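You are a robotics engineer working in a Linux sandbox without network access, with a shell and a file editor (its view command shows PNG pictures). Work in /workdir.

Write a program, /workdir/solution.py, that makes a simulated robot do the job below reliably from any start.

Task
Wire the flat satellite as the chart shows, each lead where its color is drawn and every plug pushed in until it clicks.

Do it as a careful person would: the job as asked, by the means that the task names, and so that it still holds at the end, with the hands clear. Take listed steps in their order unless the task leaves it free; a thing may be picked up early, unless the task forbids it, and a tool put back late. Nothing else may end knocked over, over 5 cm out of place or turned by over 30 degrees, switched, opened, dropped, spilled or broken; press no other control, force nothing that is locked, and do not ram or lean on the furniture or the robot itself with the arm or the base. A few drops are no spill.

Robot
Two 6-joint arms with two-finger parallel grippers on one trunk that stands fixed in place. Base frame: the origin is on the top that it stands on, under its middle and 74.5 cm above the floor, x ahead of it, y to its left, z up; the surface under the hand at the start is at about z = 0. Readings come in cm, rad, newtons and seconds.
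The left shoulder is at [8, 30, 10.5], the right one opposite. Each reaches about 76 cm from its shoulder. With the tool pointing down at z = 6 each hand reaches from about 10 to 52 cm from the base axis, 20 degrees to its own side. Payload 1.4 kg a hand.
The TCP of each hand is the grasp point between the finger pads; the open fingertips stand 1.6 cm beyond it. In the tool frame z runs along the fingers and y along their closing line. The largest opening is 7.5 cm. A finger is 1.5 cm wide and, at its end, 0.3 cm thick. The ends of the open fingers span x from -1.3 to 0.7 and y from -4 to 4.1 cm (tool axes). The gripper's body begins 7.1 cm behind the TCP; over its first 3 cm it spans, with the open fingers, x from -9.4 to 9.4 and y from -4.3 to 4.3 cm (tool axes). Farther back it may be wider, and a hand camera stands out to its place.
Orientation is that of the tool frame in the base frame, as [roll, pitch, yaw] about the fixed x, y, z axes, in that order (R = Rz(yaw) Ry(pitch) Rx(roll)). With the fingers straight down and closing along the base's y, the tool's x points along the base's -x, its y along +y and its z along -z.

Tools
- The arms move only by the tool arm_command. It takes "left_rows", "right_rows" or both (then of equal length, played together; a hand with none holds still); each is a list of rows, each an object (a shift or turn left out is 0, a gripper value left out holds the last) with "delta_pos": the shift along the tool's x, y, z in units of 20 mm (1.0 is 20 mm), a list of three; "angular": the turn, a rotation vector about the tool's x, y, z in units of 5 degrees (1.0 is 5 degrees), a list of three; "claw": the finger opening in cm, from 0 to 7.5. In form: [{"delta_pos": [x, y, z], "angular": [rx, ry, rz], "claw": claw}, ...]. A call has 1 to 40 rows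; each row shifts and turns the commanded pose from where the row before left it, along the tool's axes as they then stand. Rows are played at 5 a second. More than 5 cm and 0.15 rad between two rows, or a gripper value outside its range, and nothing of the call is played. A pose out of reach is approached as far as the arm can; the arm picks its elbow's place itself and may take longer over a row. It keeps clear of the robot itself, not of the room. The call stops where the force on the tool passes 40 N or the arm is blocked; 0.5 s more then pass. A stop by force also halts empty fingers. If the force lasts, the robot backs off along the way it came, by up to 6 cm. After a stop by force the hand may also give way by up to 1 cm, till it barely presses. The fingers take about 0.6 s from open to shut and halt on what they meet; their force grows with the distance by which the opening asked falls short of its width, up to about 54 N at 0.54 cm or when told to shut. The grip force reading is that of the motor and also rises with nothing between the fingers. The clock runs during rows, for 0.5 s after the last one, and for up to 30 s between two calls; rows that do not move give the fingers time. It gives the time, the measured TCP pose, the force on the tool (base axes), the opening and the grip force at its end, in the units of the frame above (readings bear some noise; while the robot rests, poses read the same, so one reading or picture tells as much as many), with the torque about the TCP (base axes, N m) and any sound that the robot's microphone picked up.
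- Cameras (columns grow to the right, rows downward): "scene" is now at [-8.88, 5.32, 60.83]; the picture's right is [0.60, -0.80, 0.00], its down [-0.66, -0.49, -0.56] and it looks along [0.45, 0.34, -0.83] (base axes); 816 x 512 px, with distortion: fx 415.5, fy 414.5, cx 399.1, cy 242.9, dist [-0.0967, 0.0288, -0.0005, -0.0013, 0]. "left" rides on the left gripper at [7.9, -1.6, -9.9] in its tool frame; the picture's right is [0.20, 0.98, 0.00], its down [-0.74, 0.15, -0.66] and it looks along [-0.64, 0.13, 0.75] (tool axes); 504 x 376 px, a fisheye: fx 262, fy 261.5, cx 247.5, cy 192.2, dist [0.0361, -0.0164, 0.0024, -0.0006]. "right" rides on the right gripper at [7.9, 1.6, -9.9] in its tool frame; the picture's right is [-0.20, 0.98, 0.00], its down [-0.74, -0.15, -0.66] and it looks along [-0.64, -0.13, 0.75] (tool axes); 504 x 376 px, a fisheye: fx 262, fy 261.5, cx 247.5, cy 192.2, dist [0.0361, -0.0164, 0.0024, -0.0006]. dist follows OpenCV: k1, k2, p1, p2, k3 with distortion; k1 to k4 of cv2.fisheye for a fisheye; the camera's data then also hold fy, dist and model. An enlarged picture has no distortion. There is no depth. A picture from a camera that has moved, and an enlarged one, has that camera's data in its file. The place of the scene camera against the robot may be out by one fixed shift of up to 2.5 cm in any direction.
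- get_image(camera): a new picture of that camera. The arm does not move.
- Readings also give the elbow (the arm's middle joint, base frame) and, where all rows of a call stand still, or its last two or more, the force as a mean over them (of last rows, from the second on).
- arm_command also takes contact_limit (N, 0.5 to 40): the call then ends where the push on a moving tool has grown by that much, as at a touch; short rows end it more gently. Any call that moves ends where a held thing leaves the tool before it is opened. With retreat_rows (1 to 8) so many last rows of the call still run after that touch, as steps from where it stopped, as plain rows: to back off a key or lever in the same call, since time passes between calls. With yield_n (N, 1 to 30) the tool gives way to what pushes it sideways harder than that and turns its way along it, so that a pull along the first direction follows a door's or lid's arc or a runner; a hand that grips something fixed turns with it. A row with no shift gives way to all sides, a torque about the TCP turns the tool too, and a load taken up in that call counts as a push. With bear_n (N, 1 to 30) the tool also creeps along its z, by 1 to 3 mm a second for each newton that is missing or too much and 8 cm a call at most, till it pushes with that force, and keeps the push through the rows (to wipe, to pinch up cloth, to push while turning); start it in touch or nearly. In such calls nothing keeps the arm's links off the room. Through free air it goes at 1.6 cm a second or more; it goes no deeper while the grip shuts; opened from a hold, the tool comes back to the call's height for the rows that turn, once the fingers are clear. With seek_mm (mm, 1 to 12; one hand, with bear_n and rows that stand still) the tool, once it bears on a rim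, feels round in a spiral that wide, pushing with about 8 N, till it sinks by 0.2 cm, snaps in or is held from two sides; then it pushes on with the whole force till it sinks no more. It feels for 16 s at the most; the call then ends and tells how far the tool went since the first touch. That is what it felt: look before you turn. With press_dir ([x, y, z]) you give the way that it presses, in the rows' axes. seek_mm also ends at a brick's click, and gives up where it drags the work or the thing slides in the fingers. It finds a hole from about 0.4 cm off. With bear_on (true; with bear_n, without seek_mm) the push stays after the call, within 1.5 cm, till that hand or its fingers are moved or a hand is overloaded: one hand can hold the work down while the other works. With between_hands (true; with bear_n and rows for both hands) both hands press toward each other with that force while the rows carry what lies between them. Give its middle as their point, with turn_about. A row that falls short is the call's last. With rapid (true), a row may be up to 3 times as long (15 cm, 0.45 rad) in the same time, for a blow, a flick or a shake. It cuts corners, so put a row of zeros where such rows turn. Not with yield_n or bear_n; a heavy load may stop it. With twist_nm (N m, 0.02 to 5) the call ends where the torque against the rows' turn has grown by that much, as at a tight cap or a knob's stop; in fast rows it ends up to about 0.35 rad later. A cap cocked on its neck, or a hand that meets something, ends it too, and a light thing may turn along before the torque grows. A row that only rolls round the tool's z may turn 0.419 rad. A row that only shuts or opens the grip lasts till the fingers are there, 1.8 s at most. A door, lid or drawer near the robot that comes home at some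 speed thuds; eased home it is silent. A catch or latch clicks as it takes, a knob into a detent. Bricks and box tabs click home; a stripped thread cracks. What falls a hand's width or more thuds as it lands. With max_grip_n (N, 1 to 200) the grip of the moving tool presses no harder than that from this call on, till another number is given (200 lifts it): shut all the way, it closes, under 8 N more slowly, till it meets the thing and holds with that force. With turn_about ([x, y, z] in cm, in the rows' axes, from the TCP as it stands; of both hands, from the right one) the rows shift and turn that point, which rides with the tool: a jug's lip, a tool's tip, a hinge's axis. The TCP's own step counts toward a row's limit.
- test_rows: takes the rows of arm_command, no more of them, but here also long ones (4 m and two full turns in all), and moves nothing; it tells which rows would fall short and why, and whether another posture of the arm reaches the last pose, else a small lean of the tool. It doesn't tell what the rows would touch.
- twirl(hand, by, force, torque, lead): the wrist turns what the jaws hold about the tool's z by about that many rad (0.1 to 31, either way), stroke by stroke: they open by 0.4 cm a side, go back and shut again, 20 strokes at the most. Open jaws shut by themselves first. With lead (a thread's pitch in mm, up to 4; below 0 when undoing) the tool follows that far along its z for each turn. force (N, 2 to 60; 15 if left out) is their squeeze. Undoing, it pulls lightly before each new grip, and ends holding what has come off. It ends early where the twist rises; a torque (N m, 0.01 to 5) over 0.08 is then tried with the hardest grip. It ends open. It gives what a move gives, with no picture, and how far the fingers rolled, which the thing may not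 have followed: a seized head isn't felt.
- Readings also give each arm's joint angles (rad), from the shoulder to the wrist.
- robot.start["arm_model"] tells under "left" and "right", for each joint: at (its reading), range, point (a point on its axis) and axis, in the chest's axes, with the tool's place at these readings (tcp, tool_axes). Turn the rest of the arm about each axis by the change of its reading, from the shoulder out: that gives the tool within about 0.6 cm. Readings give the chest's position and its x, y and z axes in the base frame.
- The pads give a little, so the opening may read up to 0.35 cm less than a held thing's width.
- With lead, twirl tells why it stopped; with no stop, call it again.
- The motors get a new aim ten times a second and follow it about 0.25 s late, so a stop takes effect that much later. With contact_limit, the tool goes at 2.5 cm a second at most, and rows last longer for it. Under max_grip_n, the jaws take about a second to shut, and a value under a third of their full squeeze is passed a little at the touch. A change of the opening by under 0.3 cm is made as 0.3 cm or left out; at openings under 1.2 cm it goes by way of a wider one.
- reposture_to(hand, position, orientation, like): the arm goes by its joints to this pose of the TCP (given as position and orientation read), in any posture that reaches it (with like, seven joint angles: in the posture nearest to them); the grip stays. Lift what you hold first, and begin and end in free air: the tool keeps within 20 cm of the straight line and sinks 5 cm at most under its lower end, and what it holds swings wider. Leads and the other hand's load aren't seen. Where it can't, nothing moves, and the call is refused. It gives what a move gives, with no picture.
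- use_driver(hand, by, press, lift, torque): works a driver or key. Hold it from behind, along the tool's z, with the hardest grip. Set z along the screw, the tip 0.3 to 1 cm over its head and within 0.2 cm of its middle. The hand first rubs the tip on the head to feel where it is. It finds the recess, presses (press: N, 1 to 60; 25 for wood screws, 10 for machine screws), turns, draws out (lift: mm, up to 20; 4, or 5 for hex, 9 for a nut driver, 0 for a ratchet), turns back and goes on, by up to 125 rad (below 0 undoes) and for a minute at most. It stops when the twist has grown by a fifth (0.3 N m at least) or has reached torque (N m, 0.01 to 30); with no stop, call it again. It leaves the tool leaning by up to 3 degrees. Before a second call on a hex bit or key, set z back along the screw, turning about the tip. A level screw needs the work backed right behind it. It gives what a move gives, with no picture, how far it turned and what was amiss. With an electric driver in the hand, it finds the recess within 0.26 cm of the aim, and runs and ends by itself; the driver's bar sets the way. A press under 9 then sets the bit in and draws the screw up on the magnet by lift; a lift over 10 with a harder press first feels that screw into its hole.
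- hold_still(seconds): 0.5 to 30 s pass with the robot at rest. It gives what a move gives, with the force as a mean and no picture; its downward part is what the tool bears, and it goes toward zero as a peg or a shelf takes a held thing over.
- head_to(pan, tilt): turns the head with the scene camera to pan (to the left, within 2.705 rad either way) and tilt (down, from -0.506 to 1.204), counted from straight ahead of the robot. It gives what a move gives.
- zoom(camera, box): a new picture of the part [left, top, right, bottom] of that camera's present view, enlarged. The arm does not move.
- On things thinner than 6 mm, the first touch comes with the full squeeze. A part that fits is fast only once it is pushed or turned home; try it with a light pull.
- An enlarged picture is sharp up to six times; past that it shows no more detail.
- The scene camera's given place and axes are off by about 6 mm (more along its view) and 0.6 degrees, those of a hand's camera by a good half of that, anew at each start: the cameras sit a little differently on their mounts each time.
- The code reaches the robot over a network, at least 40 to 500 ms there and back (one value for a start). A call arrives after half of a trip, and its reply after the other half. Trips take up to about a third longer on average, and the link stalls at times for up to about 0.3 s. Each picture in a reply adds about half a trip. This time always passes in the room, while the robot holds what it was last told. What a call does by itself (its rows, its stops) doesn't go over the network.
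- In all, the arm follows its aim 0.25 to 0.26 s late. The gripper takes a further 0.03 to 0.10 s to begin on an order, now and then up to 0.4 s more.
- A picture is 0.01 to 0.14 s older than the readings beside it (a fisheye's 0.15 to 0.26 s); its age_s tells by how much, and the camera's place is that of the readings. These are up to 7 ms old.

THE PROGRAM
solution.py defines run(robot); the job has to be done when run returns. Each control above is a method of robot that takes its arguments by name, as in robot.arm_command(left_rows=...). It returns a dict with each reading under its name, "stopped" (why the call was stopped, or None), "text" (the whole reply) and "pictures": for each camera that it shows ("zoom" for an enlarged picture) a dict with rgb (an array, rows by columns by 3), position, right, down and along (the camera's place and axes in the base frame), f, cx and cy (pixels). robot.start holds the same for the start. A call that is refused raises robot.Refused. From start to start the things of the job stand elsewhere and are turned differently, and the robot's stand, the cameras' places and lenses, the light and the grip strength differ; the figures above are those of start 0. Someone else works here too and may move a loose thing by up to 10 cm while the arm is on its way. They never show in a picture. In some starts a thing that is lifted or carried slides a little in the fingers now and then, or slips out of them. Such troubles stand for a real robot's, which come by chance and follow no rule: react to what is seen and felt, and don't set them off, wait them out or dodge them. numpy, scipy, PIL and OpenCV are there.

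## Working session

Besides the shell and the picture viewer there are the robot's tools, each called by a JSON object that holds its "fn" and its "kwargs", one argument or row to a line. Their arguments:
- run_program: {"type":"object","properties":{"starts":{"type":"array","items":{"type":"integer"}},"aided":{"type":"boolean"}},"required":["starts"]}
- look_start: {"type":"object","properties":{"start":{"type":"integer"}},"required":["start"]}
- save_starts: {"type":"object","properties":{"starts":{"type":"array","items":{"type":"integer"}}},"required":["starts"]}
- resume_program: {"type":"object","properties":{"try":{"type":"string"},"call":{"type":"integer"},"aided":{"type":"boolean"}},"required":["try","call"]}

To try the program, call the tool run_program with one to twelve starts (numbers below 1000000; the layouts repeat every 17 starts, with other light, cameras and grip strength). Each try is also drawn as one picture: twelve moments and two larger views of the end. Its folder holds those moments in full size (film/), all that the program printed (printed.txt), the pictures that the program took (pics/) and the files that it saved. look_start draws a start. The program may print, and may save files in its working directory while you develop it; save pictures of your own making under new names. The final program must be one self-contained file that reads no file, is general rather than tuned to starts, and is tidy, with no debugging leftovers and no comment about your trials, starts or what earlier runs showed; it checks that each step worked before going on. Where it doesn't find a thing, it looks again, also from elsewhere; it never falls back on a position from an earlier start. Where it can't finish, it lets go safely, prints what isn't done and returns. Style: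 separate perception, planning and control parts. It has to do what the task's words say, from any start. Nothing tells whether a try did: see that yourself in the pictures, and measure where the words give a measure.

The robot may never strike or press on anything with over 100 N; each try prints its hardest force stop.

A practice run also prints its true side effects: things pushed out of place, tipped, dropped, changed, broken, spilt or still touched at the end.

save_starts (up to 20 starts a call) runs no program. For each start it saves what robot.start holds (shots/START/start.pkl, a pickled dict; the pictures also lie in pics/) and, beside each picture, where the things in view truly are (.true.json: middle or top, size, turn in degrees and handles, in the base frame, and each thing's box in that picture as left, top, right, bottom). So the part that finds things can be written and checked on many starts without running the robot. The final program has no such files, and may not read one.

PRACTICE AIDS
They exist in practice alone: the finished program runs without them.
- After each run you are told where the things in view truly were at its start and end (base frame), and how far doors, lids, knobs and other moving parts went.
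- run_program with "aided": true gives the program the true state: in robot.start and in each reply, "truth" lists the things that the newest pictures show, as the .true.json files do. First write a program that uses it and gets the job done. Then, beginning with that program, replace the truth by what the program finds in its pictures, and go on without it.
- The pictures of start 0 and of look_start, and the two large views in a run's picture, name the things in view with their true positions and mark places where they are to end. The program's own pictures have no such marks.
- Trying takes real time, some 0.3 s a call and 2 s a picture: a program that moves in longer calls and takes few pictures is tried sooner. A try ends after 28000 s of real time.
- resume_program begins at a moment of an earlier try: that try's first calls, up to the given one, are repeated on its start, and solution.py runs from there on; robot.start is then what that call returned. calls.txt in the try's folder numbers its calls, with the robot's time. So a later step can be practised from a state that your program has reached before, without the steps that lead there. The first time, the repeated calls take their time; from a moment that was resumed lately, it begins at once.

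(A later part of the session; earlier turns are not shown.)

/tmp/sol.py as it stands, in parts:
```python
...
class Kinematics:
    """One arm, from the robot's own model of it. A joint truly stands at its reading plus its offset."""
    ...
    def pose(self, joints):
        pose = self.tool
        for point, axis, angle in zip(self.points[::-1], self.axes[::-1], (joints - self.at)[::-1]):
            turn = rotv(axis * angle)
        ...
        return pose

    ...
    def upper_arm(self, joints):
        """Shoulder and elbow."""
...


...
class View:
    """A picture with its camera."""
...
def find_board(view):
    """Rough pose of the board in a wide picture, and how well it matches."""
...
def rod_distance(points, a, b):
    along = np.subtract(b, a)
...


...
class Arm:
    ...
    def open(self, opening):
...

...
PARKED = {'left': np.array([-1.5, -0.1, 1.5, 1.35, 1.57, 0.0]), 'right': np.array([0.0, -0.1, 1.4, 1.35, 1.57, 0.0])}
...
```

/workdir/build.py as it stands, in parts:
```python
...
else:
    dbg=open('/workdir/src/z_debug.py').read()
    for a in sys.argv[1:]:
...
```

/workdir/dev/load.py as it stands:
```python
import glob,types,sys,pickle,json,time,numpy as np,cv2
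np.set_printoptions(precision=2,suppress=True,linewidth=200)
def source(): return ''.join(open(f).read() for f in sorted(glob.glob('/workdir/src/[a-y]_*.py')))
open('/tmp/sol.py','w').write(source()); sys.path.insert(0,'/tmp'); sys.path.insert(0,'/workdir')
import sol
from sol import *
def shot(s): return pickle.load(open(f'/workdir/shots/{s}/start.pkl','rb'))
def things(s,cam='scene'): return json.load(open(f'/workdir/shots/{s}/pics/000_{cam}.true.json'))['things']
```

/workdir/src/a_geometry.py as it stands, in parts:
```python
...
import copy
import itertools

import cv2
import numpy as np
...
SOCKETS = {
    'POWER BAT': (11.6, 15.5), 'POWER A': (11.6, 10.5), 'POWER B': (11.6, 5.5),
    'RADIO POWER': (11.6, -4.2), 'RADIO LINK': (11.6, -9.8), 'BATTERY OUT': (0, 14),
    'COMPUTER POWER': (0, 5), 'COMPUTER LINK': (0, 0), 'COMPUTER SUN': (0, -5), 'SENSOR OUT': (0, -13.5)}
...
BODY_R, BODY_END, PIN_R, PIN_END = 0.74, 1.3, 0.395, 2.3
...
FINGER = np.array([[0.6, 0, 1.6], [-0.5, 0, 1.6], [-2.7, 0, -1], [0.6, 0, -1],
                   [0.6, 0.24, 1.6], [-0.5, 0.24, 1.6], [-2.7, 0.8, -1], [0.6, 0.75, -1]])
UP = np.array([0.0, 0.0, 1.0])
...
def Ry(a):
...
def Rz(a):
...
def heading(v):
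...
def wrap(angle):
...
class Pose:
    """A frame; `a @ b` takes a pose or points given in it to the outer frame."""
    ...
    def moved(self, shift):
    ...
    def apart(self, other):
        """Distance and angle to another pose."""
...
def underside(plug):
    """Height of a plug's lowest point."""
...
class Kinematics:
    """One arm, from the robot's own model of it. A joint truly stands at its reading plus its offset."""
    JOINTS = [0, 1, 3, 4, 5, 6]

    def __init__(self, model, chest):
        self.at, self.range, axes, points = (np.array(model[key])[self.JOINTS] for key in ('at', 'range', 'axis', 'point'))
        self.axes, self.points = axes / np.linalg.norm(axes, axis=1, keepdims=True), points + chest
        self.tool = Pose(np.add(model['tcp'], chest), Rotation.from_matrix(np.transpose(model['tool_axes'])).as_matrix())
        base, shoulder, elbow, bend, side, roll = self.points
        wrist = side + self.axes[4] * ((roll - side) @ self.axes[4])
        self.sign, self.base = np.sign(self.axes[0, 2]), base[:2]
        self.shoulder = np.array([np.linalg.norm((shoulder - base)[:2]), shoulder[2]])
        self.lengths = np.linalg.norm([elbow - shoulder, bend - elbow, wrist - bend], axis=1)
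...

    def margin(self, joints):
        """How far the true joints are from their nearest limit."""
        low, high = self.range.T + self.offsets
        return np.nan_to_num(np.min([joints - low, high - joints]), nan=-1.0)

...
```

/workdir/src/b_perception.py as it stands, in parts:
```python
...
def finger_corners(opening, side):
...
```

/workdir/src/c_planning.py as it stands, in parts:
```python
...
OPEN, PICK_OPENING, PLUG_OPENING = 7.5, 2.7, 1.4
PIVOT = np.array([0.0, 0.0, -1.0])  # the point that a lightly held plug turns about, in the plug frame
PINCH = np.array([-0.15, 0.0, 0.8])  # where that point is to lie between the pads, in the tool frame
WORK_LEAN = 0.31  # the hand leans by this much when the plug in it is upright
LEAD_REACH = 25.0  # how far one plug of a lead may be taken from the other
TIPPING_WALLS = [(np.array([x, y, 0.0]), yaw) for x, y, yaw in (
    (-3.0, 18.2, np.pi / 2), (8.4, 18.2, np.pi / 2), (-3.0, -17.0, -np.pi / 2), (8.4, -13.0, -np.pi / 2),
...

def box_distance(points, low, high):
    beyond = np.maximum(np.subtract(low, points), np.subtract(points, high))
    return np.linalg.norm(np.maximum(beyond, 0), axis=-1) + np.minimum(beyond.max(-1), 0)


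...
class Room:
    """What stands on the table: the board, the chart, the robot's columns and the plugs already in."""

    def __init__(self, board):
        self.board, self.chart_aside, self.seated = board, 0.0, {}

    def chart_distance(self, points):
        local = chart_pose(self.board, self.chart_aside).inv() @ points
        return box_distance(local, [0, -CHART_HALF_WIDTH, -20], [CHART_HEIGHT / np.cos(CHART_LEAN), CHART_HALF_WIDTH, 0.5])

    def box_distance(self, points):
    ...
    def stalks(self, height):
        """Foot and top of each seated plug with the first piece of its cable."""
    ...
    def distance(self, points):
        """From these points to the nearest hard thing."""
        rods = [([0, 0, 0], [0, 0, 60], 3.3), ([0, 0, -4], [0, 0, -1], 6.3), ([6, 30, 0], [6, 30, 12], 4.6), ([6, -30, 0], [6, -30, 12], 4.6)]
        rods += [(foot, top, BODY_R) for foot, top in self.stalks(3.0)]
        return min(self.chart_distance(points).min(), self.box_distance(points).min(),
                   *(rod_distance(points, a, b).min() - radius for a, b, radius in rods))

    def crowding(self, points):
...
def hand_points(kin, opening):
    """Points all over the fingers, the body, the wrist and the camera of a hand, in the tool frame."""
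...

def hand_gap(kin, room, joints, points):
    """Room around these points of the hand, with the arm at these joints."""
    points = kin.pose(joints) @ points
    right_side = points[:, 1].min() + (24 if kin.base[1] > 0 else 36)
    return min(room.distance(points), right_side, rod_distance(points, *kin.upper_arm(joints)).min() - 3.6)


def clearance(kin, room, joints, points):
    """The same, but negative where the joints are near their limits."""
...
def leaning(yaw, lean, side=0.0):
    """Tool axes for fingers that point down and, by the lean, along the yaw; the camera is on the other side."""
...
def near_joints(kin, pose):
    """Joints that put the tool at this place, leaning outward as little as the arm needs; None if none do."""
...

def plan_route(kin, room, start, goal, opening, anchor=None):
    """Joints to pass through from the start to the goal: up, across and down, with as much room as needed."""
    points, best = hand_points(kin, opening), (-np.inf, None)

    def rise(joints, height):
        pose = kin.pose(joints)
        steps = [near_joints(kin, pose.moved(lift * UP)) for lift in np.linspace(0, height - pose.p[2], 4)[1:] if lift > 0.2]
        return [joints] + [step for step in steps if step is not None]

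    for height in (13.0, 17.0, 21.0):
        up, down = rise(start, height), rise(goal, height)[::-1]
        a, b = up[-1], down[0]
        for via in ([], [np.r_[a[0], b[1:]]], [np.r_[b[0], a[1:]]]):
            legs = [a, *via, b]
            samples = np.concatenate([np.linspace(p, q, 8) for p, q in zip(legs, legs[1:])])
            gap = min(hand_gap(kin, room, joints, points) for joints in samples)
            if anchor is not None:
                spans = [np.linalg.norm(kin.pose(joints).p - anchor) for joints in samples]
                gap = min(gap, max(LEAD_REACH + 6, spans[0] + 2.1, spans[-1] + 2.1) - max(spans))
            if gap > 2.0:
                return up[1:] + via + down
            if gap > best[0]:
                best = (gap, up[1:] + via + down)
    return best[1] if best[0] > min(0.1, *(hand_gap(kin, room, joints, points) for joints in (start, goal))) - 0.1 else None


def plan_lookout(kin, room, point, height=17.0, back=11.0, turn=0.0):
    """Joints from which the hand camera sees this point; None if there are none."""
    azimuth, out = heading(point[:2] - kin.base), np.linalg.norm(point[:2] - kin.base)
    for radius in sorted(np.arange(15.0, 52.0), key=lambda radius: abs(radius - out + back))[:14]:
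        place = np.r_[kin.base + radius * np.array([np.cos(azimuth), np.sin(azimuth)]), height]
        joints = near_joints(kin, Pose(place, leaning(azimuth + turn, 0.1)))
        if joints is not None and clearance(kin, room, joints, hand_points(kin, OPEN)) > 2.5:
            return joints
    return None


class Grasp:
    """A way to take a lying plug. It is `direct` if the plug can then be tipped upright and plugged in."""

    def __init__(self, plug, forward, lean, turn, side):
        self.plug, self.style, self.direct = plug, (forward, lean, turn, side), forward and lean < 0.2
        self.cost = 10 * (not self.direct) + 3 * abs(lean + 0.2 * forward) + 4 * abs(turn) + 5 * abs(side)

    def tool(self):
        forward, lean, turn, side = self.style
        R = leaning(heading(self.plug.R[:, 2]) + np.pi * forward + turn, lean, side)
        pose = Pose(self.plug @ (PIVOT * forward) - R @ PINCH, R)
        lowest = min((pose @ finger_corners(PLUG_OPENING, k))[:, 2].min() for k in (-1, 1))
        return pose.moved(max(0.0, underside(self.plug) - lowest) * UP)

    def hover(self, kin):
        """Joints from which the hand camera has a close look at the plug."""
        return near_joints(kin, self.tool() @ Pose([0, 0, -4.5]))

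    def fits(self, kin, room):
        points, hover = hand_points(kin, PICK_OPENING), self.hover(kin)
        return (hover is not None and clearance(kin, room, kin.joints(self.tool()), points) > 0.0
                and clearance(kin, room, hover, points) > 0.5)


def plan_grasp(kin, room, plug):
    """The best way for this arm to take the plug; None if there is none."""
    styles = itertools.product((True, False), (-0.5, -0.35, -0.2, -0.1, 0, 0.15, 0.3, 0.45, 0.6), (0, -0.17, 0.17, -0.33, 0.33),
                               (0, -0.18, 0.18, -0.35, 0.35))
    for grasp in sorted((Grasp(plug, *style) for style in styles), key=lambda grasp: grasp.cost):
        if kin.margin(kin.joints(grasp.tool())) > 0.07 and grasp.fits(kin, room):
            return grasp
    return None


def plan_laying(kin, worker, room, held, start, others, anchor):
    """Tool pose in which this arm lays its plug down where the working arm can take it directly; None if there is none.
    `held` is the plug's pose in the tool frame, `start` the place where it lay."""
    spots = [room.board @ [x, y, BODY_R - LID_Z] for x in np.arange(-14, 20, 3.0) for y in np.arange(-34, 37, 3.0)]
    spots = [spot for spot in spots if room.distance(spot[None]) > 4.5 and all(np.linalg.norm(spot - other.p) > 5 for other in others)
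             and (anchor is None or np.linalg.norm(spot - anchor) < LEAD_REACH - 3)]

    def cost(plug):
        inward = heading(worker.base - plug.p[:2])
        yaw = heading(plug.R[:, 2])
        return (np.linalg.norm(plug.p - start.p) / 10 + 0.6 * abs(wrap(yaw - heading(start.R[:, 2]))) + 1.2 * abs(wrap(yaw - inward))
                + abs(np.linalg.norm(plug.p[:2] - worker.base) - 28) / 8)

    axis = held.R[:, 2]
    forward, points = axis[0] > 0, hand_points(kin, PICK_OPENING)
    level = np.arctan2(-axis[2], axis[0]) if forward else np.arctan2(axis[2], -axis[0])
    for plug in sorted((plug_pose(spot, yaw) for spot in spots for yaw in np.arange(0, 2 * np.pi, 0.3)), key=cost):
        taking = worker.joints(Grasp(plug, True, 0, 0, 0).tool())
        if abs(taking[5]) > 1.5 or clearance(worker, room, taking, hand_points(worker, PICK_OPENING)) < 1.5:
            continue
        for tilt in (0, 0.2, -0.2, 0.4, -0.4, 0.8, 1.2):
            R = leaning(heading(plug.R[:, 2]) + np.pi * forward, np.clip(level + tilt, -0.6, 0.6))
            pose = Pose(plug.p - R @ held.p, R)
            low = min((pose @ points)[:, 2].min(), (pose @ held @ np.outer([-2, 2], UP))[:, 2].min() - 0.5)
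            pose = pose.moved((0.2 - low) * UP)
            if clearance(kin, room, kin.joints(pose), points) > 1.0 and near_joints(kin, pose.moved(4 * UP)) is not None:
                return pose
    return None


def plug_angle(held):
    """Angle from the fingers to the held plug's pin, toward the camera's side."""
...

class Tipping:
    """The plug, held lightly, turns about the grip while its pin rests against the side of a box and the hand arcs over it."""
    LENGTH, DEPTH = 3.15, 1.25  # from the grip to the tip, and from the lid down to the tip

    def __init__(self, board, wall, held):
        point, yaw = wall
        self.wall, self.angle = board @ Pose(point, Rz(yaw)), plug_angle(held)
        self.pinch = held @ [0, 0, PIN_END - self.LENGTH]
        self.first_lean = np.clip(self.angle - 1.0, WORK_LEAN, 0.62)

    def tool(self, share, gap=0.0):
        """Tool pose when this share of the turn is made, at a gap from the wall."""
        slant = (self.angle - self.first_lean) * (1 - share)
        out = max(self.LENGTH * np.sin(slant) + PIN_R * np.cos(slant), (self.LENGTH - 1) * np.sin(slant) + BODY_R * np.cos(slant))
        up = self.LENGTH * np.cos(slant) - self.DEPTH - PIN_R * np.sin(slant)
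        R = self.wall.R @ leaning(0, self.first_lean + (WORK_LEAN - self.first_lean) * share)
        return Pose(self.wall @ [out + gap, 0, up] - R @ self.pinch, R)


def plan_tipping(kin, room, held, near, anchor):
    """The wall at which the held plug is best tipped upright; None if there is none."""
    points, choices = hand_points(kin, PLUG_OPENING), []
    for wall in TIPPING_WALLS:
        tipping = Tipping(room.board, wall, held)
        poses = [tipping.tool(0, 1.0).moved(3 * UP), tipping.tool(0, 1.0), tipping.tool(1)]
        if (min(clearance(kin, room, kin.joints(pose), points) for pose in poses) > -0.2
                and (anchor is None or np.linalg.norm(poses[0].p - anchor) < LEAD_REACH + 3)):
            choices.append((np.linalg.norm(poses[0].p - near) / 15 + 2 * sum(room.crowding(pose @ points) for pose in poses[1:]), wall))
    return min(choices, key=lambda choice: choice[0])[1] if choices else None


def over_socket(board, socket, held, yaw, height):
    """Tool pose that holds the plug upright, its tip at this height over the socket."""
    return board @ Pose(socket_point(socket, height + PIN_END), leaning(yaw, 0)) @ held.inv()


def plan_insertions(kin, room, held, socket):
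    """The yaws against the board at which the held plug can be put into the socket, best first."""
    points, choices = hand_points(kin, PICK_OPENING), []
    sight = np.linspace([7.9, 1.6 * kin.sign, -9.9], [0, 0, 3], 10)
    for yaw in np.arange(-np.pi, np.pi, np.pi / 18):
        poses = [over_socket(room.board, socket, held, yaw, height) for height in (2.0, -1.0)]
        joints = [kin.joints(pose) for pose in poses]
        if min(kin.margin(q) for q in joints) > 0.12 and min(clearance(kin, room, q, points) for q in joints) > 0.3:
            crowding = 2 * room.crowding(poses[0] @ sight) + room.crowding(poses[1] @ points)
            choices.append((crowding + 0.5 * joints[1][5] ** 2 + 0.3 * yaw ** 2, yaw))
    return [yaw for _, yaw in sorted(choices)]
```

```bash
cd /workdir/dev; cat probe_fit.py; cat > probe_other.py <<'EOF'
from load import *
import re,collections
st=shot(0); kin=Kinematics(st['arm_model']['left'],np.array(st['chest position'])); kr=Kinematics(st['arm_model']['right'],np.array(st['chest position']))
S=np.array([(8.5,-1.8,-11.8,3.7),(-0.9,0,-0.2,4.4),(-1.6,0,-6.9,6.7),(-6.1,0,-7.3,6.6),(-4.7,0,-23.5,7.5),(-4.4,0,-12,5.5),(-4.4,0,-17,5)])
ua=kr.upper_arm(PARKED['right']); print(ua, kr.pose(PARKED['right']).p)
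for f in glob.glob('/workdir/runs/018_*/probe.pkl'):
    for path,text in pickle.load(open(f,'rb')):
        m=re.search(r'row (\d+): the arm would meet the other arm',text)
        first=re.search(r'row (\d+):',text)
        if m and first[1]==m[1]:
            k=int(m[1])-1; P=kin.pose(path[k]); w=P@S[:,:3]
            g=rod_distance(w,*ua)-S[:,3]; g2=rod_distance(w,np.array([6,-30,0]),np.array([6,-30,11.5]))-S[:,3]
            print(P.p,'upper',g.min().round(1),g.argmin(),'col',g2.min().round(1))
EOF
python3 probe_other.py | head -40
```

```text
from ck import *
import re,collections
D=sum((pickle.load(open(f'../runs/018_start{s}/probe.pkl','rb')) for s in (0,1,2)),[])
s=shot(0); kin=Kinematics(s['arm_model']['left'],np.array(s['chest position']))
ok=[];bad=[];edge=[]
for p,t in D:
    m=re.search(r'\(row (\d+): (.*?);',t)
    if not m: ok+=list(p[4::3]); ok.append(p[-1]); continue
    k=int(m[1])-1
    if k<5: continue
    if 'body' in m[2]: edge.append((p[k-1],p[k])); ok+=list(p[4:k:3])
    elif 'other' in m[2]: bad.append(p[k])
ok=np.array(ok)
if __name__=='__main__':
    print(len(ok),len(edge),len(bad), kin.points, kin.wrist)
    P=hand_points(kin,2.7); groups={'fing':P[:-107],'body':P[-107:-47],'wrist':P[-47:-27],'cam':P[-27:]}
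    room=Room(Pose([100,0,3.6]))
    rows=[]
    for a,b in edge:
        T=kin.pose(a); sh,el=kin.upper_arm(a)
        r=[]
        for g,pts in groups.items():
            w=T@pts
            r+=[rod_distance(w,sh,el).min(),rod_distance(w,[*kin.base,0],[*kin.base,12]).min(),rod_distance(w,[0,0,0],[0,0,60]).min()]
        rows.append(np.r_[T.p,a,r])
    rows=np.array(rows); np.set_printoptions(precision=1,linewidth=220)
    print('pos, joints, [upper base post] x fing body wrist cam')
    for r in rows[np.argsort(rows[:,3]>-1.0)][::7]: print(r[:3],r[3:9].round(1),r[9:].reshape(4,3).T.ravel())
    print(np.array([kin.pose(q).p for q in bad]))
[[  7.98 -30.    10.49]
 [  5.34 -30.    36.76]] [ 34.8  -29.99  25.83]
[ 13.79 -14.11   1.8 ] upper 3.6 4 col 5.5
[ 14.16 -19.31   1.8 ] upper 3.3 3 col 4.5
[ 12.3 -17.2   1.8] upper 2.4 3 col 2.8
[ 12.49 -17.09   1.8 ] upper 4.1 3 col 4.5
[  9.13 -16.77   1.8 ] upper 3.8 3 col 4.8
[  7.62 -16.14   7.02] upper 5.3 4 col 6.5
[  5.16 -13.6    7.02] upper 4.8 3 col 5.4
[  8.56 -17.84   7.02] upper 5.5 4 col 6.2
[ 14.13 -22.38   7.02] upper 1.4 3 col 3.5
[ 12.46 -17.04   7.02] upper 2.0 3 col 3.3
[  6.7  -16.36   9.02] upper 3.5 3 col 5.4
[ 13.17 -22.03  14.02] upper 1.7 3 col 6.3
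[ 10.55 -15.38   1.82] upper 4.3 3 col 5.2
[  7.92 -16.42   9.02] upper 4.0 3 col 6.0
[  7.1  -16.     5.02] upper 5.1 4 col 6.9
[ 12.92 -18.45   1.82] upper 2.6 3 col 3.7
[ 10.6  -17.76   7.02] upper 5.6 3 col 6.7
```

```bash
cd /workdir; cp -r src src_017; python3 - <<'EOF'
import re
def sub(f, old, new, count=1):
    s=open(f).read(); assert old in s, (f, old); open(f,'w').write(s.replace(old,new,count))
A='src/a_geometry.py'; C='src/c_planning.py'; D='src/d_control.py'; E='src/e_job.py'
sub(A,"import itertools\n","import itertools\nimport re\n")
sub(A,"    JOINTS = [0, 1, 3, 4, 5, 6]\n","    JOINTS = [0, 1, 3, 4, 5, 6]\n    STIFFNESS = np.array([8000, 8000, 8000, 1000, 1000, 1000])  # N cm per rad\n")
sub(A,'''    def margin(self, joints):''','''    def lead_for(self, joints, point, force):
        """How far the command must lead the joints for this point of the tool to press with that force."""
        here = self.pose(joints) @ point
        return np.array([(self.pose(joints + step) @ point - here) @ force for step in 1e-4 * np.eye(6)]) / 1e-4 / self.STIFFNESS

    def margin(self, joints):''')
sub(C,'''        rods = [([0, 0, 0], [0, 0, 60], 3.3), ([0, 0, -4], [0, 0, -1], 6.3), ([6, 30, 0], [6, 30, 12], 4.6), ([6, -30, 0], [6, -30, 12], 4.6)]
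        rods += [(foot, top, BODY_R) for foot, top in self.stalks(3.0)]
        return min(self.chart_distance(points).min(), self.box_distance(points).min(),
                   *(rod_distance(points, a, b).min() - radius for a, b, radius in rods))
''','''        return min(self.chart_distance(points).min(), self.box_distance(points).min(), points[..., 1].min() - RIGHT_WALL,
                   *(rod_distance(points, foot, top).min() - BODY_R for foot, top in self.stalks(3.0)))
''')
sub(C,'"""What stands on the table: the board, the chart, the robot\'s columns and the plugs already in."""','"""What stands on the table: the board, the chart and the plugs already in."""')
sub(C,"LEAD_REACH = 25.0","RIGHT_WALL = -37.0\nLEAD_REACH = 25.0")
sub(C,'''def hand_gap(kin, room, joints, points):
    """Room around these points of the hand, with the arm at these joints."""
    points = kin.pose(joints) @ points
    right_side = points[:, 1].min() + (24 if kin.base[1] > 0 else 36)
    return min(room.distance(points), right_side, rod_distance(points, *kin.upper_arm(joints)).min() - 3.6)
''','''def body_gap(kin, joints):
    """Room between the hand and the robot itself, beyond the berth that the robot keeps."""
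    joints = joints - kin.offsets
    balls = np.array([(8.5, 1.8 * kin.sign, -11.8, 3.7), (-0.9, 0, -0.2, 4.4), (-1.6, 0, -6.9, 6.7), (-6.1, 0, -7.3, 6.6),
                      (-4.4, 0, -12, 5.5), (-4.4, 0, -17, 5.0), (-4.7, 0, -23.5, 7.5)])
    middles, (x, y) = kin.pose(joints) @ balls[:, :3], kin.base
    rods = ((*kin.upper_arm(joints), 2.2), ([x, y, 0], [x, y, 11.5], 3.5), ([x + 2, -y, 0], [x - 1, -y, 37], 5.5), ([3, 0, 0], [-23, 0, 60], 1.0))
    blocks = (([x - 1.7, y - 8.5, -5], [x + 1.7, y + 8.5, 4.6]), ([-6.5, -2.7, -5], [1.4, 2.7, 5]))
    distances = [rod_distance(middles, a, b) - radius for a, b, radius in rods] + [box_distance(middles, *block) for block in blocks]
    return np.min(distances - balls[:, 3])


def hand_gap(kin, room, joints, points):
    """Room around these points of the hand, with the arm at these joints."""
    return min(room.distance(kin.pose(joints) @ points), 2 * body_gap(kin, joints) - 1.4)
''')
EOF
cd dev; cat > feas.py <<'EOF'
from load import *
st=shot(0); kin=Kinematics(st['arm_model']['left'],np.array(st['chest position'])); kr=Kinematics(st['arm_model']['right'],np.array(st['chest position']))
print(kin.sign, kr.sign)
import os
boards={}
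for s in range(17):
    st=shot(s); v=View(st['pictures']['scene']); b,m=find_board(v); boards[s]=b
    print(s,b.p,np.degrees(heading(b.R[:,0])).round(),m.__round__(2), [(t['name'].split()[0],t['centre'][:2],round(wrap(np.radians(t['yaw']-90))*57.3)) for t in things(s) if 'plug' in t['name'] and (np.hypot(t['centre'][0]-6,t['centre'][1]-30)<16 or np.hypot(t['centre'][0]-6,t['centre'][1]-30)>50)])
pickle.dump({s:(b.p,b.R) for s,b in boards.items()},open('boards.pkl','wb'))
EOF
python3 feas.py; ls ../shots | tr '\n' ' '
```

```text
-1.0 1.0
0 [25.67 19.33  3.6 ] -2.0 0.8 [('red', [14.3, 42.3], -165), ('blue', [24.9, -17.0], -173)]
1 [35.67 20.    3.6 ] 0.0 0.83 [('red', [14.6, 34.1], -159), ('red', [16.1, 30.2], -159), ('blue', [37.5, -14.6], -151), ('blue', [39.6, -18.3], -151)]
2 [33.  19.   3.6] 0.0 0.81 [('red', [16.9, 35.3], -154), ('red', [18.8, 31.5], -154), ('yellow', [39.4, 71.2], -141), ('yellow', [42.0, 68.0], -141)]
3 [34.   18.33  3.6 ] 2.0 0.81 [('green', [36.4, -10.3], -179)]
4 [19.67 19.    3.6 ] 0.0 0.82 [('orange', [12.5, 43.1], -163)]
5 [33.33 19.    3.6 ] -2.0 0.84 [('red', [17.6, 37.4], 140), ('red', [14.9, 34.2], 140), ('blue', [36.0, -14.6], 173), ('blue', [35.5, -18.8], 173)]
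6 [25.   19.67  3.6 ] 0.0 0.82 [('orange', [10.7, 45.1], -151)]
7 [23.  20.   3.6] 0.0 0.78 []
8 [35.67 18.33  3.6 ] 0.0 0.85 [('blue', [39.8, -12.6], -174), ('blue', [40.2, -16.8], -174)]
9 [23.67 20.67  3.6 ] 0.0 0.84 [('blue', [23.1, -17.5], 159), ('blue', [21.6, -21.4], 159)]
10 [34.67 19.    3.6 ] 0.0 0.85 [('blue', [40.5, -14.6], 152), ('blue', [38.5, -18.3], 152)]
11 [29.   17.67  3.6 ] 0.0 0.83 [('red', [17.5, 40.2], 154), ('red', [15.6, 36.4], 154)]
12 [24.67 19.33  3.6 ] -2.0 0.81 []
13 [28.67 20.    3.6 ] 0.0 0.85 []
14 [24.   20.67  3.6 ] -2.0 0.83 [('orange', [13.6, 43.7], 157), ('orange', [12.0, 39.8], 157), ('blue', [24.8, -18.8], 160), ('blue', [23.4, -22.7], 160)]
15 [32.  20.   3.6] -2.0 0.8 [('red', [20.9, 35.6], 177)]
16 [30.33 20.33  3.6 ] 0.0 0.85 []
0 1 10 11 12 13 14 15 16 2 3 4 5 6 7 8 9 
```

```bash
cd /workdir; ls runs/017_start8/film; P=runs/017_start8/pics; ls $P | grep png | tail -3; python3 mont.py v/a.png 2 600 $(ls runs/017_start8/film/* | tail -2) $(ls $P/*.png | tail -2)
```

```text
00_0s.png
01_30s.png
02_63s.png
03_99s.png
04_145s.png
05_197s.png
06_304s.png
07_422s.png
08_553s.png
09_648s.png
10_758s.png
11_811s.png
499_zoom.png
516_scene.png
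517_zoom.png
```

View /workdir/v/a.png

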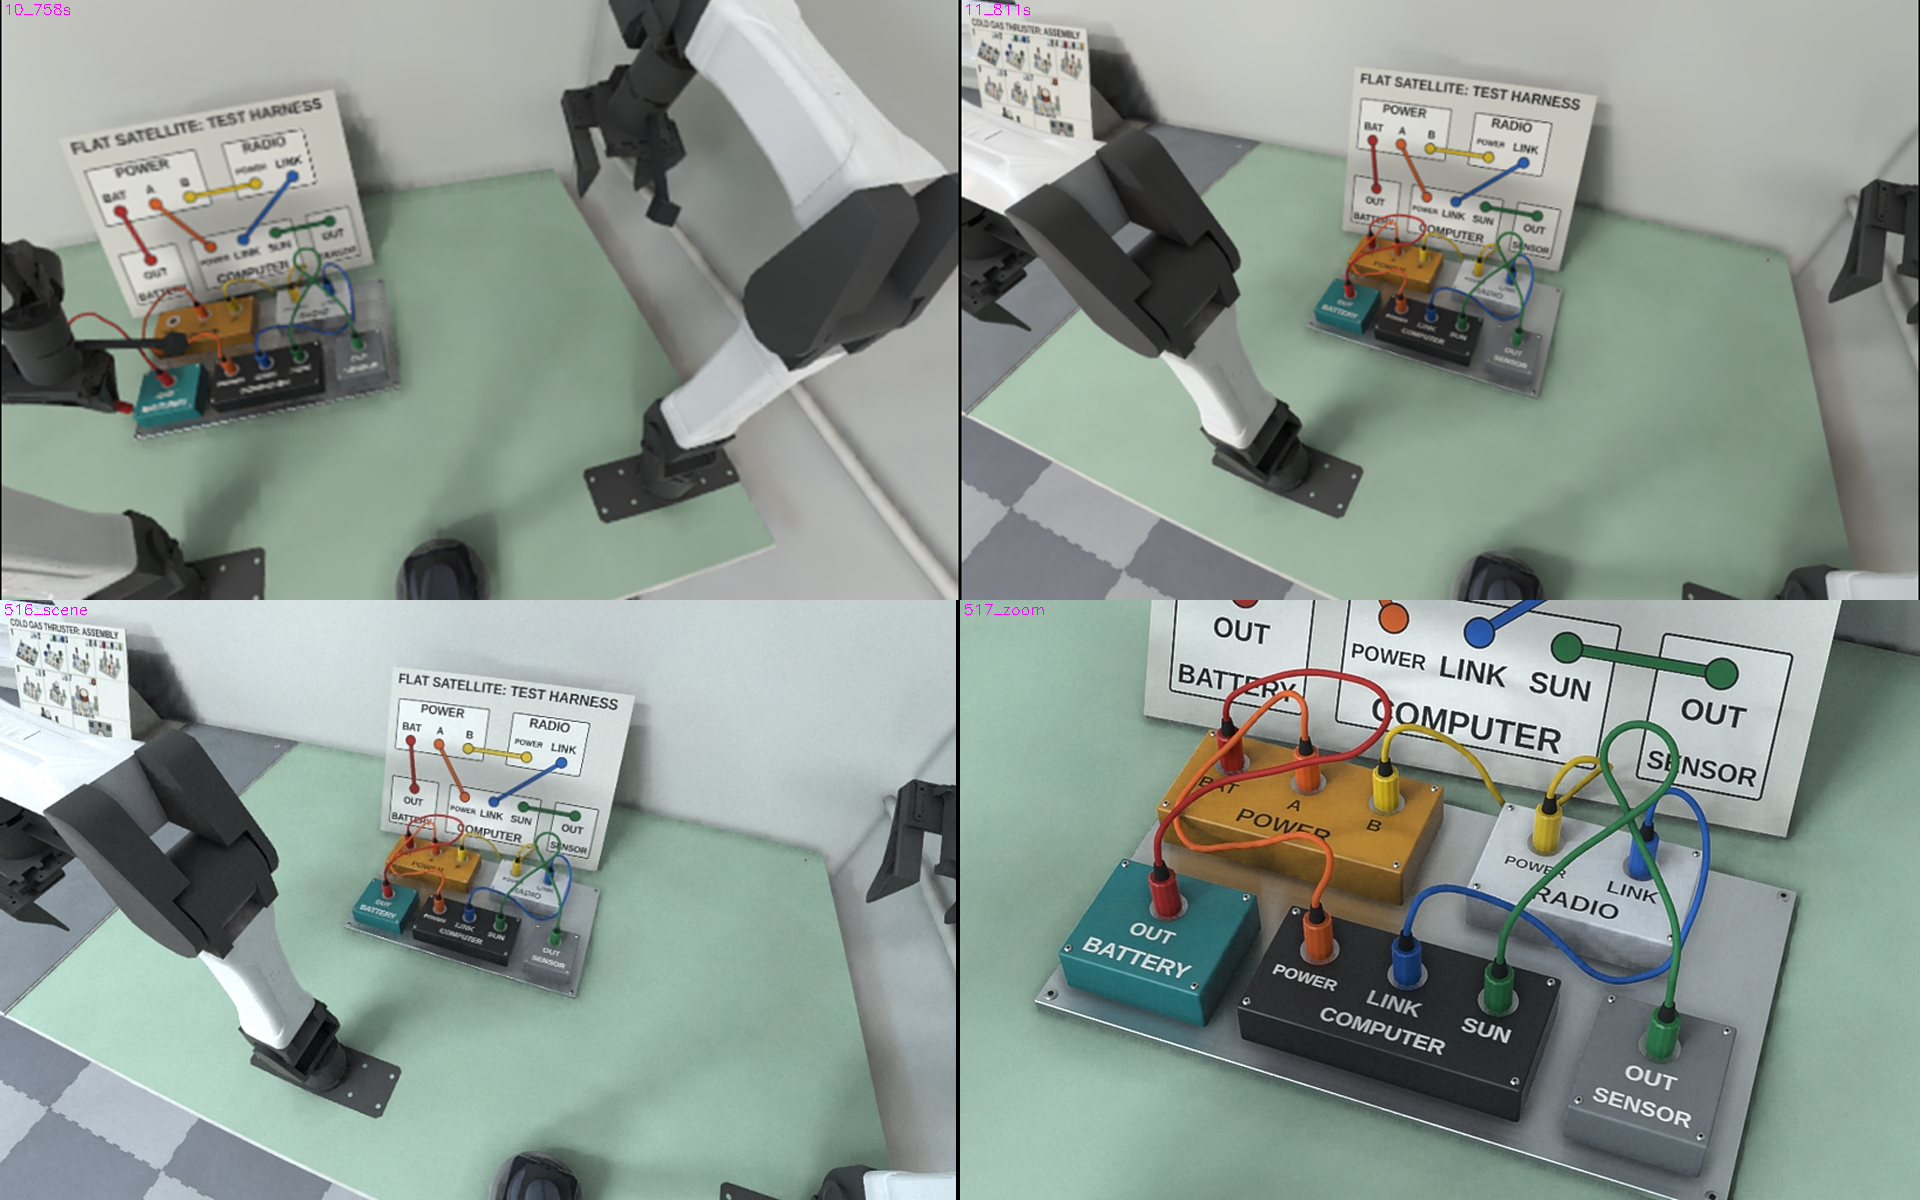

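```bash
cd /workdir; cat > ed.py <<'EOF'
A='/workdir/src/a_geometry.py'; B='/workdir/src/b_perception.py'; C='/workdir/src/c_planning.py'; D='/workdir/src/d_control.py'; E='/workdir/src/e_job.py'; Z='/workdir/src/z_debug.py'
def sub(f, old, new, count=1):
    s=open(f).read(); assert old in s, (f, old); open(f,'w').write(s.replace(old,new,count))
def block(f, start, end, new):
    s=open(f).read(); i=s.index(start); j=s.index(end,i+len(start)) if end else len(s); open(f,'w').write(s[:i]+new+s[j:])
EOF
python3 - <<'EOF'
from ed import *
block(C,'def plan_route(','def plan_lookout','''def plan_route(kin, room, start, goal, opening, anchor=None):
    """Joints to pass through from the start to the goal: up, across and down, with as much room as needed."""
    points, best = hand_points(kin, opening), (-np.inf, None)
    ends = [hand_gap(kin, room, joints, points) for joints in (start, goal)]

    def rise(joints, height):
        pose = kin.pose(joints)
        steps = [near_joints(kin, pose.moved(lift * UP)) for lift in np.linspace(0, height - pose.p[2], 4)[1:] if lift > 0.2]
        return [joints] + [step for step in steps if step is not None and body_gap(kin, step) > min(0.7, body_gap(kin, joints) - 0.1)]

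    def routes():
        heights = (13.0, 16.0, 20.0) if opening == PLUG_OPENING else (15.0, 19.0, 23.0)
        columns = [(rise(start, height), rise(goal, height)[::-1]) for height in heights]
        for up, down in columns:
            for via in ([], [np.r_[up[-1][0], down[0][1:]]], [np.r_[down[0][0], up[-1][1:]]]):
                yield up, via, down
        chance = np.random.default_rng(0)
        for up, down in columns * 25:
            via = (up[-1] + down[0]) / 2 + chance.normal(0, [0.25, 0.2, 0.2, 0.25, 0.1, 0.4])
            if kin.margin(via) > 0.05 and kin.pose(via).p[2] > 10:
                yield up, [via], down

    for up, via, down in routes():
        legs = [up[-1], *via, down[0]]
        samples = np.concatenate([np.linspace(a, b, 4 + int(8 * np.abs(a - b).max())) for a, b in zip(legs, legs[1:])])
        gap = min(hand_gap(kin, room, joints, points) for joints in samples)
        if anchor is not None:
            spans = [np.linalg.norm(kin.pose(joints).p - anchor) for joints in samples]
            gap = min(gap, max(LEAD_REACH + 6, spans[0] + 2.1, spans[-1] + 2.1) - max(spans))
        if gap > best[0] + 0.2:
            best = (gap, up[1:] + via + down)
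        if gap > min(2.0, min(ends) + 1.0):
            break
    return best[1] if best[0] > min(0.1, *ends) - 0.4 else None


''')
block(C,'class Grasp:','def plan_laying','''class Grasp:
    """A way to take a lying plug. It is `direct` if the plug can then be tipped upright and plugged in."""

    def __init__(self, plug, forward, lean=0.0, turn=0.0, side=0.0, aside=0.0):
        self.plug, self.style, self.direct = plug, (forward, lean, turn, side, aside), forward and lean < 0.2
        self.cost = 10 * (not self.direct) + 3 * abs(lean + 0.2 * forward) + 4 * abs(turn) + 5 * abs(side) + 1.5 * abs(aside)

    def tool(self):
        forward, lean, turn, side, aside = self.style
        R = leaning(heading(self.plug.R[:, 2]) + np.pi * forward + turn, lean, side)
        pose = Pose(self.plug @ (PIVOT * forward) - R @ (PINCH + [0, aside, 0]), R)
        lowest = min((pose @ finger_corners(PLUG_OPENING, k))[:, 2].min() for k in (-1, 1))
        return pose.moved(max(0.0, underside(self.plug) - lowest) * UP)

    def hover(self, kin):
        """Joints from which the hand camera has a close look at the plug."""
        return near_joints(kin, self.tool() @ Pose([0, 0, -4.5]))

    def fits(self, kin, room, least):
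        """Whether the hand has at least this much room for it."""
        points, joints = hand_points(kin, PICK_OPENING), kin.joints(self.tool())
        if kin.margin(joints) < 0.07 + 0.1 * least or hand_gap(kin, room, joints, points) < least:
            return False
        hover = self.hover(kin)
        return hover is not None and clearance(kin, room, hover, points) > least


def plan_grasp(kin, room, plug, failed=()):
    """The best way for this arm to take the plug, unlike those that failed on it; None if there is none."""
    styles = itertools.product((True, False), (-0.6, -0.5, -0.35, -0.2, -0.1, 0, 0.15, 0.3, 0.45, 0.6), (0, -0.17, 0.17, -0.33, 0.33),
                               (0, -0.18, 0.18, -0.35, 0.35), (0, -0.55, 0.55))
    failed = [grasp.tool() for grasp in failed if np.linalg.norm(grasp.plug.p - plug.p) < 2.0]
    for grasp in sorted((Grasp(plug, *style) for style in styles), key=lambda grasp: grasp.cost):
        if grasp.fits(kin, room, 0.15) and all(grasp.tool().apart(pose)[1] > 0.25 for pose in failed):
            return grasp
    return None


''')
sub(C,"Grasp(plug, True, 0, 0, 0).tool()","Grasp(plug, True).tool()")
sub(C,"room.distance(spot[None]) > 4.5 and all(np.linalg.norm(spot - other.p) > 5 for other in others)","room.distance(spot[None]) > 5.5")
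sub(C,"""`held` is the plug's pose in the tool frame, `start` the place where it lay.""","""`held` is the plug's pose in the tool frame, `start` its pose where it lay, `others` are points on the other leads.""")
sub(C,"""                + abs(np.linalg.norm(plug.p[:2] - worker.base) - 28) / 8)""","""                + abs(np.linalg.norm(plug.p[:2] - worker.base) - 28) / 8
                + 0.6 * (5 - np.linalg.norm(others - plug.p, axis=1).min(initial=5)))""")
sub(C,'''class Tipping:''','''def grip_depth(held):
    """How far the rear of the held plug's body lies between the fingers."""
    rear = held @ [0, 0, -BODY_END + 0.2]
    return min(FINGER[0, 2] - rear[2], FINGER[0, 0] - rear[0])


class Tipping:''')
block(C,'def plan_tipping','def over_socket','''def plan_tipping(kin, room, held, near, anchor, failed=()):
    """The wall at which the held plug is best tipped upright, if possible not one that failed; None if there is none."""
    points, choices = hand_points(kin, PLUG_OPENING), []
    for number, wall in enumerate(TIPPING_WALLS):
        tipping = Tipping(room.board, wall, held)
        poses = [tipping.tool(0, 1.0).moved(3 * UP), tipping.tool(0, 1.0), tipping.tool(1)]
        if (min(clearance(kin, room, kin.joints(pose), points) for pose in poses) > -0.2
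                and (anchor is None or np.linalg.norm(poses[0].p - anchor) < LEAD_REACH + 3)):
            crowding = sum(room.crowding(pose @ points) for pose in poses[1:])
            choices.append((np.linalg.norm(poses[0].p - near) / 15 + 2 * crowding + failed.count(wall), number))
    return TIPPING_WALLS[min(choices)[1]] if choices else None


''')
block(C,'TIPPING_WALLS = ','\n\ndef box_distance','''# Places on the sides of the boxes, in the board frame, each with the way that the side faces.
TIPPING_WALLS = [(-3.0, 18.2, np.pi / 2), (8.4, 18.2, np.pi / 2), (-3.0, -17.0, -np.pi / 2), (8.4, -13.0, -np.pi / 2),
                 (-5.0, 12.0, np.pi), (-5.0, -12.0, np.pi), (2.4, -15.3, 0.0)]
''')
sub(C,'''        point, yaw = wall
        self.wall, self.angle = board @ Pose(point, Rz(yaw)), plug_angle(held)''','''        self.wall, self.angle = board @ Pose([*wall[:2], 0], Rz(wall[2])), plug_angle(held)''')
block(C,'def plan_insertions',None,'''def plan_insertions(kin, room, held, socket):
    """The yaws against the board at which the held plug can be put into the socket, best first."""
    points, choices = hand_points(kin, PICK_OPENING), []
    sight = np.linspace([7.9, 1.6 * kin.sign, -9.9], [0, 0, 3], 10)
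    for yaw in np.arange(-np.pi, np.pi, np.pi / 18):
        poses = [over_socket(room.board, socket, held, yaw, height) for height in (2.0, -1.0)]
        joints = [kin.joints(pose) for pose in poses]
        if min(kin.margin(q) for q in joints) > 0.1 and min(clearance(kin, room, q, points) for q in joints) > 0.3:
            pushing = joints[1] + kin.lead_for(joints[1], held.p, -24 * UP)
            cramped = max(0.0, 0.05 - kin.margin(pushing)) / 0.02 + 2 * max(0.0, 1.2 - body_gap(kin, pushing))
            crowding = 2 * room.crowding(poses[0] @ sight) + room.crowding(poses[1] @ points)
            choices.append((cramped + crowding + 0.5 * joints[1][5] ** 2 + 0.3 * yaw ** 2, yaw))
    return [yaw for _, yaw in sorted(choices)]
''')
EOF
cd dev; cat > feas.py <<'EOF'
from load import *
st=shot(0); kin=Kinematics(st['arm_model']['left'],np.array(st['chest position'])); kr=Kinematics(st['arm_model']['right'],np.array(st['chest position']))
boards=pickle.load(open('boards.pkl','rb'))
for s in sorted(range(17),key=lambda s:boards[s][0][0])[:8]+[8]:
    b=Pose(boards[s][0]-[2,0,0],boards[s][1]); room=Room(b); out=[]
    for name in SOCKETS:
        r=[]
        for th in (10,22,38):
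            held=Pose([0.3,0,1.9],Ry(np.radians(th))); ys=plan_insertions(kin,room,held,name)
            if ys:
                q=kin.joints(over_socket(b,name,held,ys[0],-1)); q2=q+kin.lead_for(q,held.p,-24*UP)
                if len(ys)<5 or kin.margin(q2)<0.03 or body_gap(kin,q2)<0.7: r.append(f'{th}:{len(ys)}@{np.degrees(ys[0]):.0f} m{kin.margin(q2):.2f} g{body_gap(kin,q2):.1f}')
            else: r.append(f'{th}:NONE')
        if r: out.append(name+' '+', '.join(r))
    print(s,b.p); [print('    ',o) for o in out]
EOF
time python3 feas.py
```

```text
4 [17.67 19.    3.6 ]
     BATTERY OUT 10:14@40 m0.41 g0.2, 22:6@-60 m0.24 g-0.7, 38:NONE
     COMPUTER POWER 38:1@30 m0.26 g-1.0
7 [21.  20.   3.6]
9 [21.67 20.67  3.6 ]
14 [22.   20.67  3.6 ]
12 [22.67 19.33  3.6 ]
6 [23.   19.67  3.6 ]
0 [23.67 19.33  3.6 ]
13 [26.67 20.    3.6 ]
8 [33.67 18.33  3.6 ]
real	0m14.436s
user	0m14.418s
sys	0m0.078s
```

```bash
cd /workdir; grep "before push" runs/017_start4/printed.txt; cd dev; cat > feas2.py <<'EOF'
from load import *
st=shot(0); kin=Kinematics(st['arm_model']['left'],np.array(st['chest position'])); kr=Kinematics(st['arm_model']['right'],np.array(st['chest position']))
b=Pose([18.7,19,3.6]); room=Room(b); P=hand_points(kin,2.7)
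for th in (12,25,38):
  held=Pose([0.3,0,1.9],Ry(np.radians(th))); print('theta',th)
  for yaw in range(-160,161,20):
    q=kin.joints(over_socket(b,'BATTERY OUT',held,np.radians(yaw),-1)); q2=q+kin.lead_for(q,held.p,-20*UP)
    print(yaw,np.degrees(q).round(),'m %.2f body %.1f room %.1f | push m %.2f body %.1f'%(kin.margin(q),body_gap(kin,q),room.distance(kin.pose(q)@P),kin.margin(q2),body_gap(kin,q2)))
EOF
python3 feas2.py
```

```text
67s #44 before push  TRUE [30.0, 25.0, 6.1] yaw -178 tilt 1
160s #105 before push  TRUE [30.0, 15.3, 6.2] yaw 86 tilt 0
theta 12
-160 [ -13.  -30.  139.   83.   89. -173.] m -0.96 body -0.6 room 1.5 | push m -0.96 body -2.0
-140 [ -12.  -30.  139.   82.   84. -152.] m -0.60 body -0.0 room 1.5 | push m -0.60 body -1.4
-120 [ -11.  -31.  139.   80.   81. -131.] m -0.23 body 1.1 room 1.5 | push m -0.23 body -0.3
-100 [ -10.  -32.  139.   77.   79. -111.] m 0.13 body 2.4 room 1.5 | push m 0.13 body 1.0
-80 [-10. -32. 139.  73.  78. -90.] m 0.26 body 2.7 room 1.5 | push m 0.26 body 1.1
-60 [-10. -33. 140.  69.  79. -70.] m 0.33 body 2.7 room 1.5 | push m 0.32 body 1.0
-40 [-11. -34. 140.  66.  81. -50.] m 0.38 body 2.7 room 1.5 | push m 0.37 body 0.9
-20 [-12. -34. 140.  64.  84. -31.] m 0.43 body 0.2 room 1.5 | push m 0.41 body -0.8
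0 [-13. -34. 141.  62.  87. -12.] m 0.45 body -2.3 room 1.5 | push m 0.44 body -3.7
20 [-14. -34. 141.  62.  91.   6.] m 0.45 body -1.0 room 1.5 | push m 0.44 body -2.0
40 [-15. -34. 140.  63.  95.  25.] m 0.44 body 2.0 room 1.5 | push m 0.42 body 0.9
60 [-16. -34. 140.  65.  98.  44.] m 0.40 body 2.7 room 1.5 | push m 0.39 body 0.9
80 [-16. -33. 140.  68. 101.  63.] m 0.35 body 2.7 room 1.5 | push m 0.34 body 1.0
100 [-17. -33. 139.  72. 102.  83.] m 0.28 body 2.7 room 1.5 | push m 0.28 body 1.1
120 [-16. -32. 139.  76. 102. 104.] m 0.22 body 2.7 room 1.5 | push m 0.22 body 1.2
140 [-16. -31. 139.  79. 100. 125.] m -0.12 body 1.5 room 1.5 | push m -0.12 body 0.1
160 [-15. -31. 139.  82.  97. 145.] m -0.48 body 0.3 room 1.5 | push m -0.48 body -1.1
theta 25
-160 [ -15.  -15.  132.   88.   88. -175.] m -1.00 body 1.5 room 1.4 | push m -1.00 body 2.0
-140 [ -19.  -16.  132.   87.   81. -161.] m -0.75 body 1.8 room 1.4 | push m -0.75 body 2.1
-120 [ -23.  -19.  134.   85.   75. -145.] m -0.48 body 2.3 room 1.4 | push m -0.48 body 2.2
-100 [ -26.  -22.  136.   82.   70. -129.] m -0.19 body 3.0 room 1.4 | push m -0.19 body 2.4
-80 [ -28.  -28.  138.   78.   66. -110.] m 0.14 body 2.9 room 1.4 | push m 0.14 body 2.1
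-60 [-29. -34. 141.  73.  65. -89.] m 0.27 body 2.2 room 1.4 | push m 0.26 body 0.5
-40 [-28. -41. 143.  67.  67. -66.] m 0.36 body 1.6 room 1.4 | push m 0.31 body -1.0
-20 [-24. -47. 146.  63.  73. -41.] m 0.44 body -0.9 room 1.4 | push m 0.35 body -2.3
0 [-18. -51. 147.  60.  82. -17.] m 0.49 body -4.5 room 1.4 | push m 0.37 body -4.3
20 [-11. -51. 147.  59.  94.   8.] m 0.48 body -3.1 room 1.4 | push m 0.37 body -3.2
40 [ -4. -48. 146.  61. 104.  33.] m 0.47 body 1.0 room 1.4 | push m 0.36 body -2.6
60 [  0. -43. 144.  66. 112.  58.] m 0.39 body 1.4 room 1.4 | push m 0.32 body -1.5
80 [  2. -36. 142.  71. 115.  82.] m 0.30 body 2.0 room 1.4 | push m 0.28 body 0.0
100 [  2. -30. 139.  76. 114. 103.] m 0.20 body 2.7 room 1.4 | push m 0.23 body 1.6
120 [  0. -24. 136.  81. 111. 123.] m -0.08 body 3.3 room 1.4 | push m -0.08 body 2.4
140 [ -3. -20. 134.  85. 107. 140.] m -0.39 body 2.5 room 1.4 | push m -0.39 body 2.3
160 [ -6. -17. 133.  87. 101. 156.] m -0.66 body 1.9 room 1.4 | push m -0.66 body 2.1
theta 38
-160 [ -16.   -1.  125.   94.   87. -177.] m -1.02 body 3.0 room 1.4 | push m -1.02 body 5.5
-140 [ -23.   -2.  126.   93.   80. -167.] m -0.85 body 3.1 room 1.4 | push m -0.85 body 5.3
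-120 [ -30.   -5.  128.   91.   72. -156.] m -0.66 body 3.2 room 1.4 | push m -0.66 body 4.9
-100 [ -37.  -10.  132.   88.   65. -144.] m -0.45 body 3.4 room 1.3 | push m -0.45 body 4.2
-80 [ -43.  -18.  136.   84.   59. -129.] m -0.20 body 3.3 room 1.3 | push m -0.20 body 3.3
-60 [ -47.  -27.  141.   79.   54. -112.] m 0.11 body 2.0 room 1.3 | push m 0.11 body 1.5
-40 [-49. -39. 146.  73.  52. -89.] m 0.26 body 0.7 room 1.3 | push m 0.25 body -1.3
-20 [-46. -54. 150.  66.  56. -60.] m 0.38 body -0.5 room 1.3 | push m 0.27 body -3.8
0 [-31. -67. 153.  60.  72. -25.] m 0.37 body -4.7 room 1.3 | push m 0.27 body -5.6
20 [ -4. -69. 153.  59. 100.  13.] m 0.33 body -3.4 room 1.3 | push m 0.27 body -6.0
40 [ 16. -59. 151.  64. 121.  49.] m 0.42 body -0.6 room 1.3 | push m 0.27 body -4.5
60 [ 22. -44. 147.  71. 128.  80.] m 0.30 body 0.4 room 1.3 | push m 0.26 body -2.2
80 [ 22. -31. 142.  78. 127. 105.] m 0.18 body 1.6 room 1.4 | push m 0.23 body 0.6
100 [ 18. -20. 138.  83. 123. 124.] m -0.11 body 2.9 room 1.4 | push m -0.11 body 3.0
120 [ 12. -12. 133.  87. 117. 139.] m -0.37 body 3.5 room 1.4 | push m -0.37 body 3.9
140 [  6.  -7. 129.  90. 110. 152.] m -0.59 body 3.3 room 1.4 | push m -0.59 body 4.7
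160 [ -1.  -3. 127.  93. 103. 163.] m -0.79 body 3.1 room 1.4 | push m -0.79 body 5.2
```

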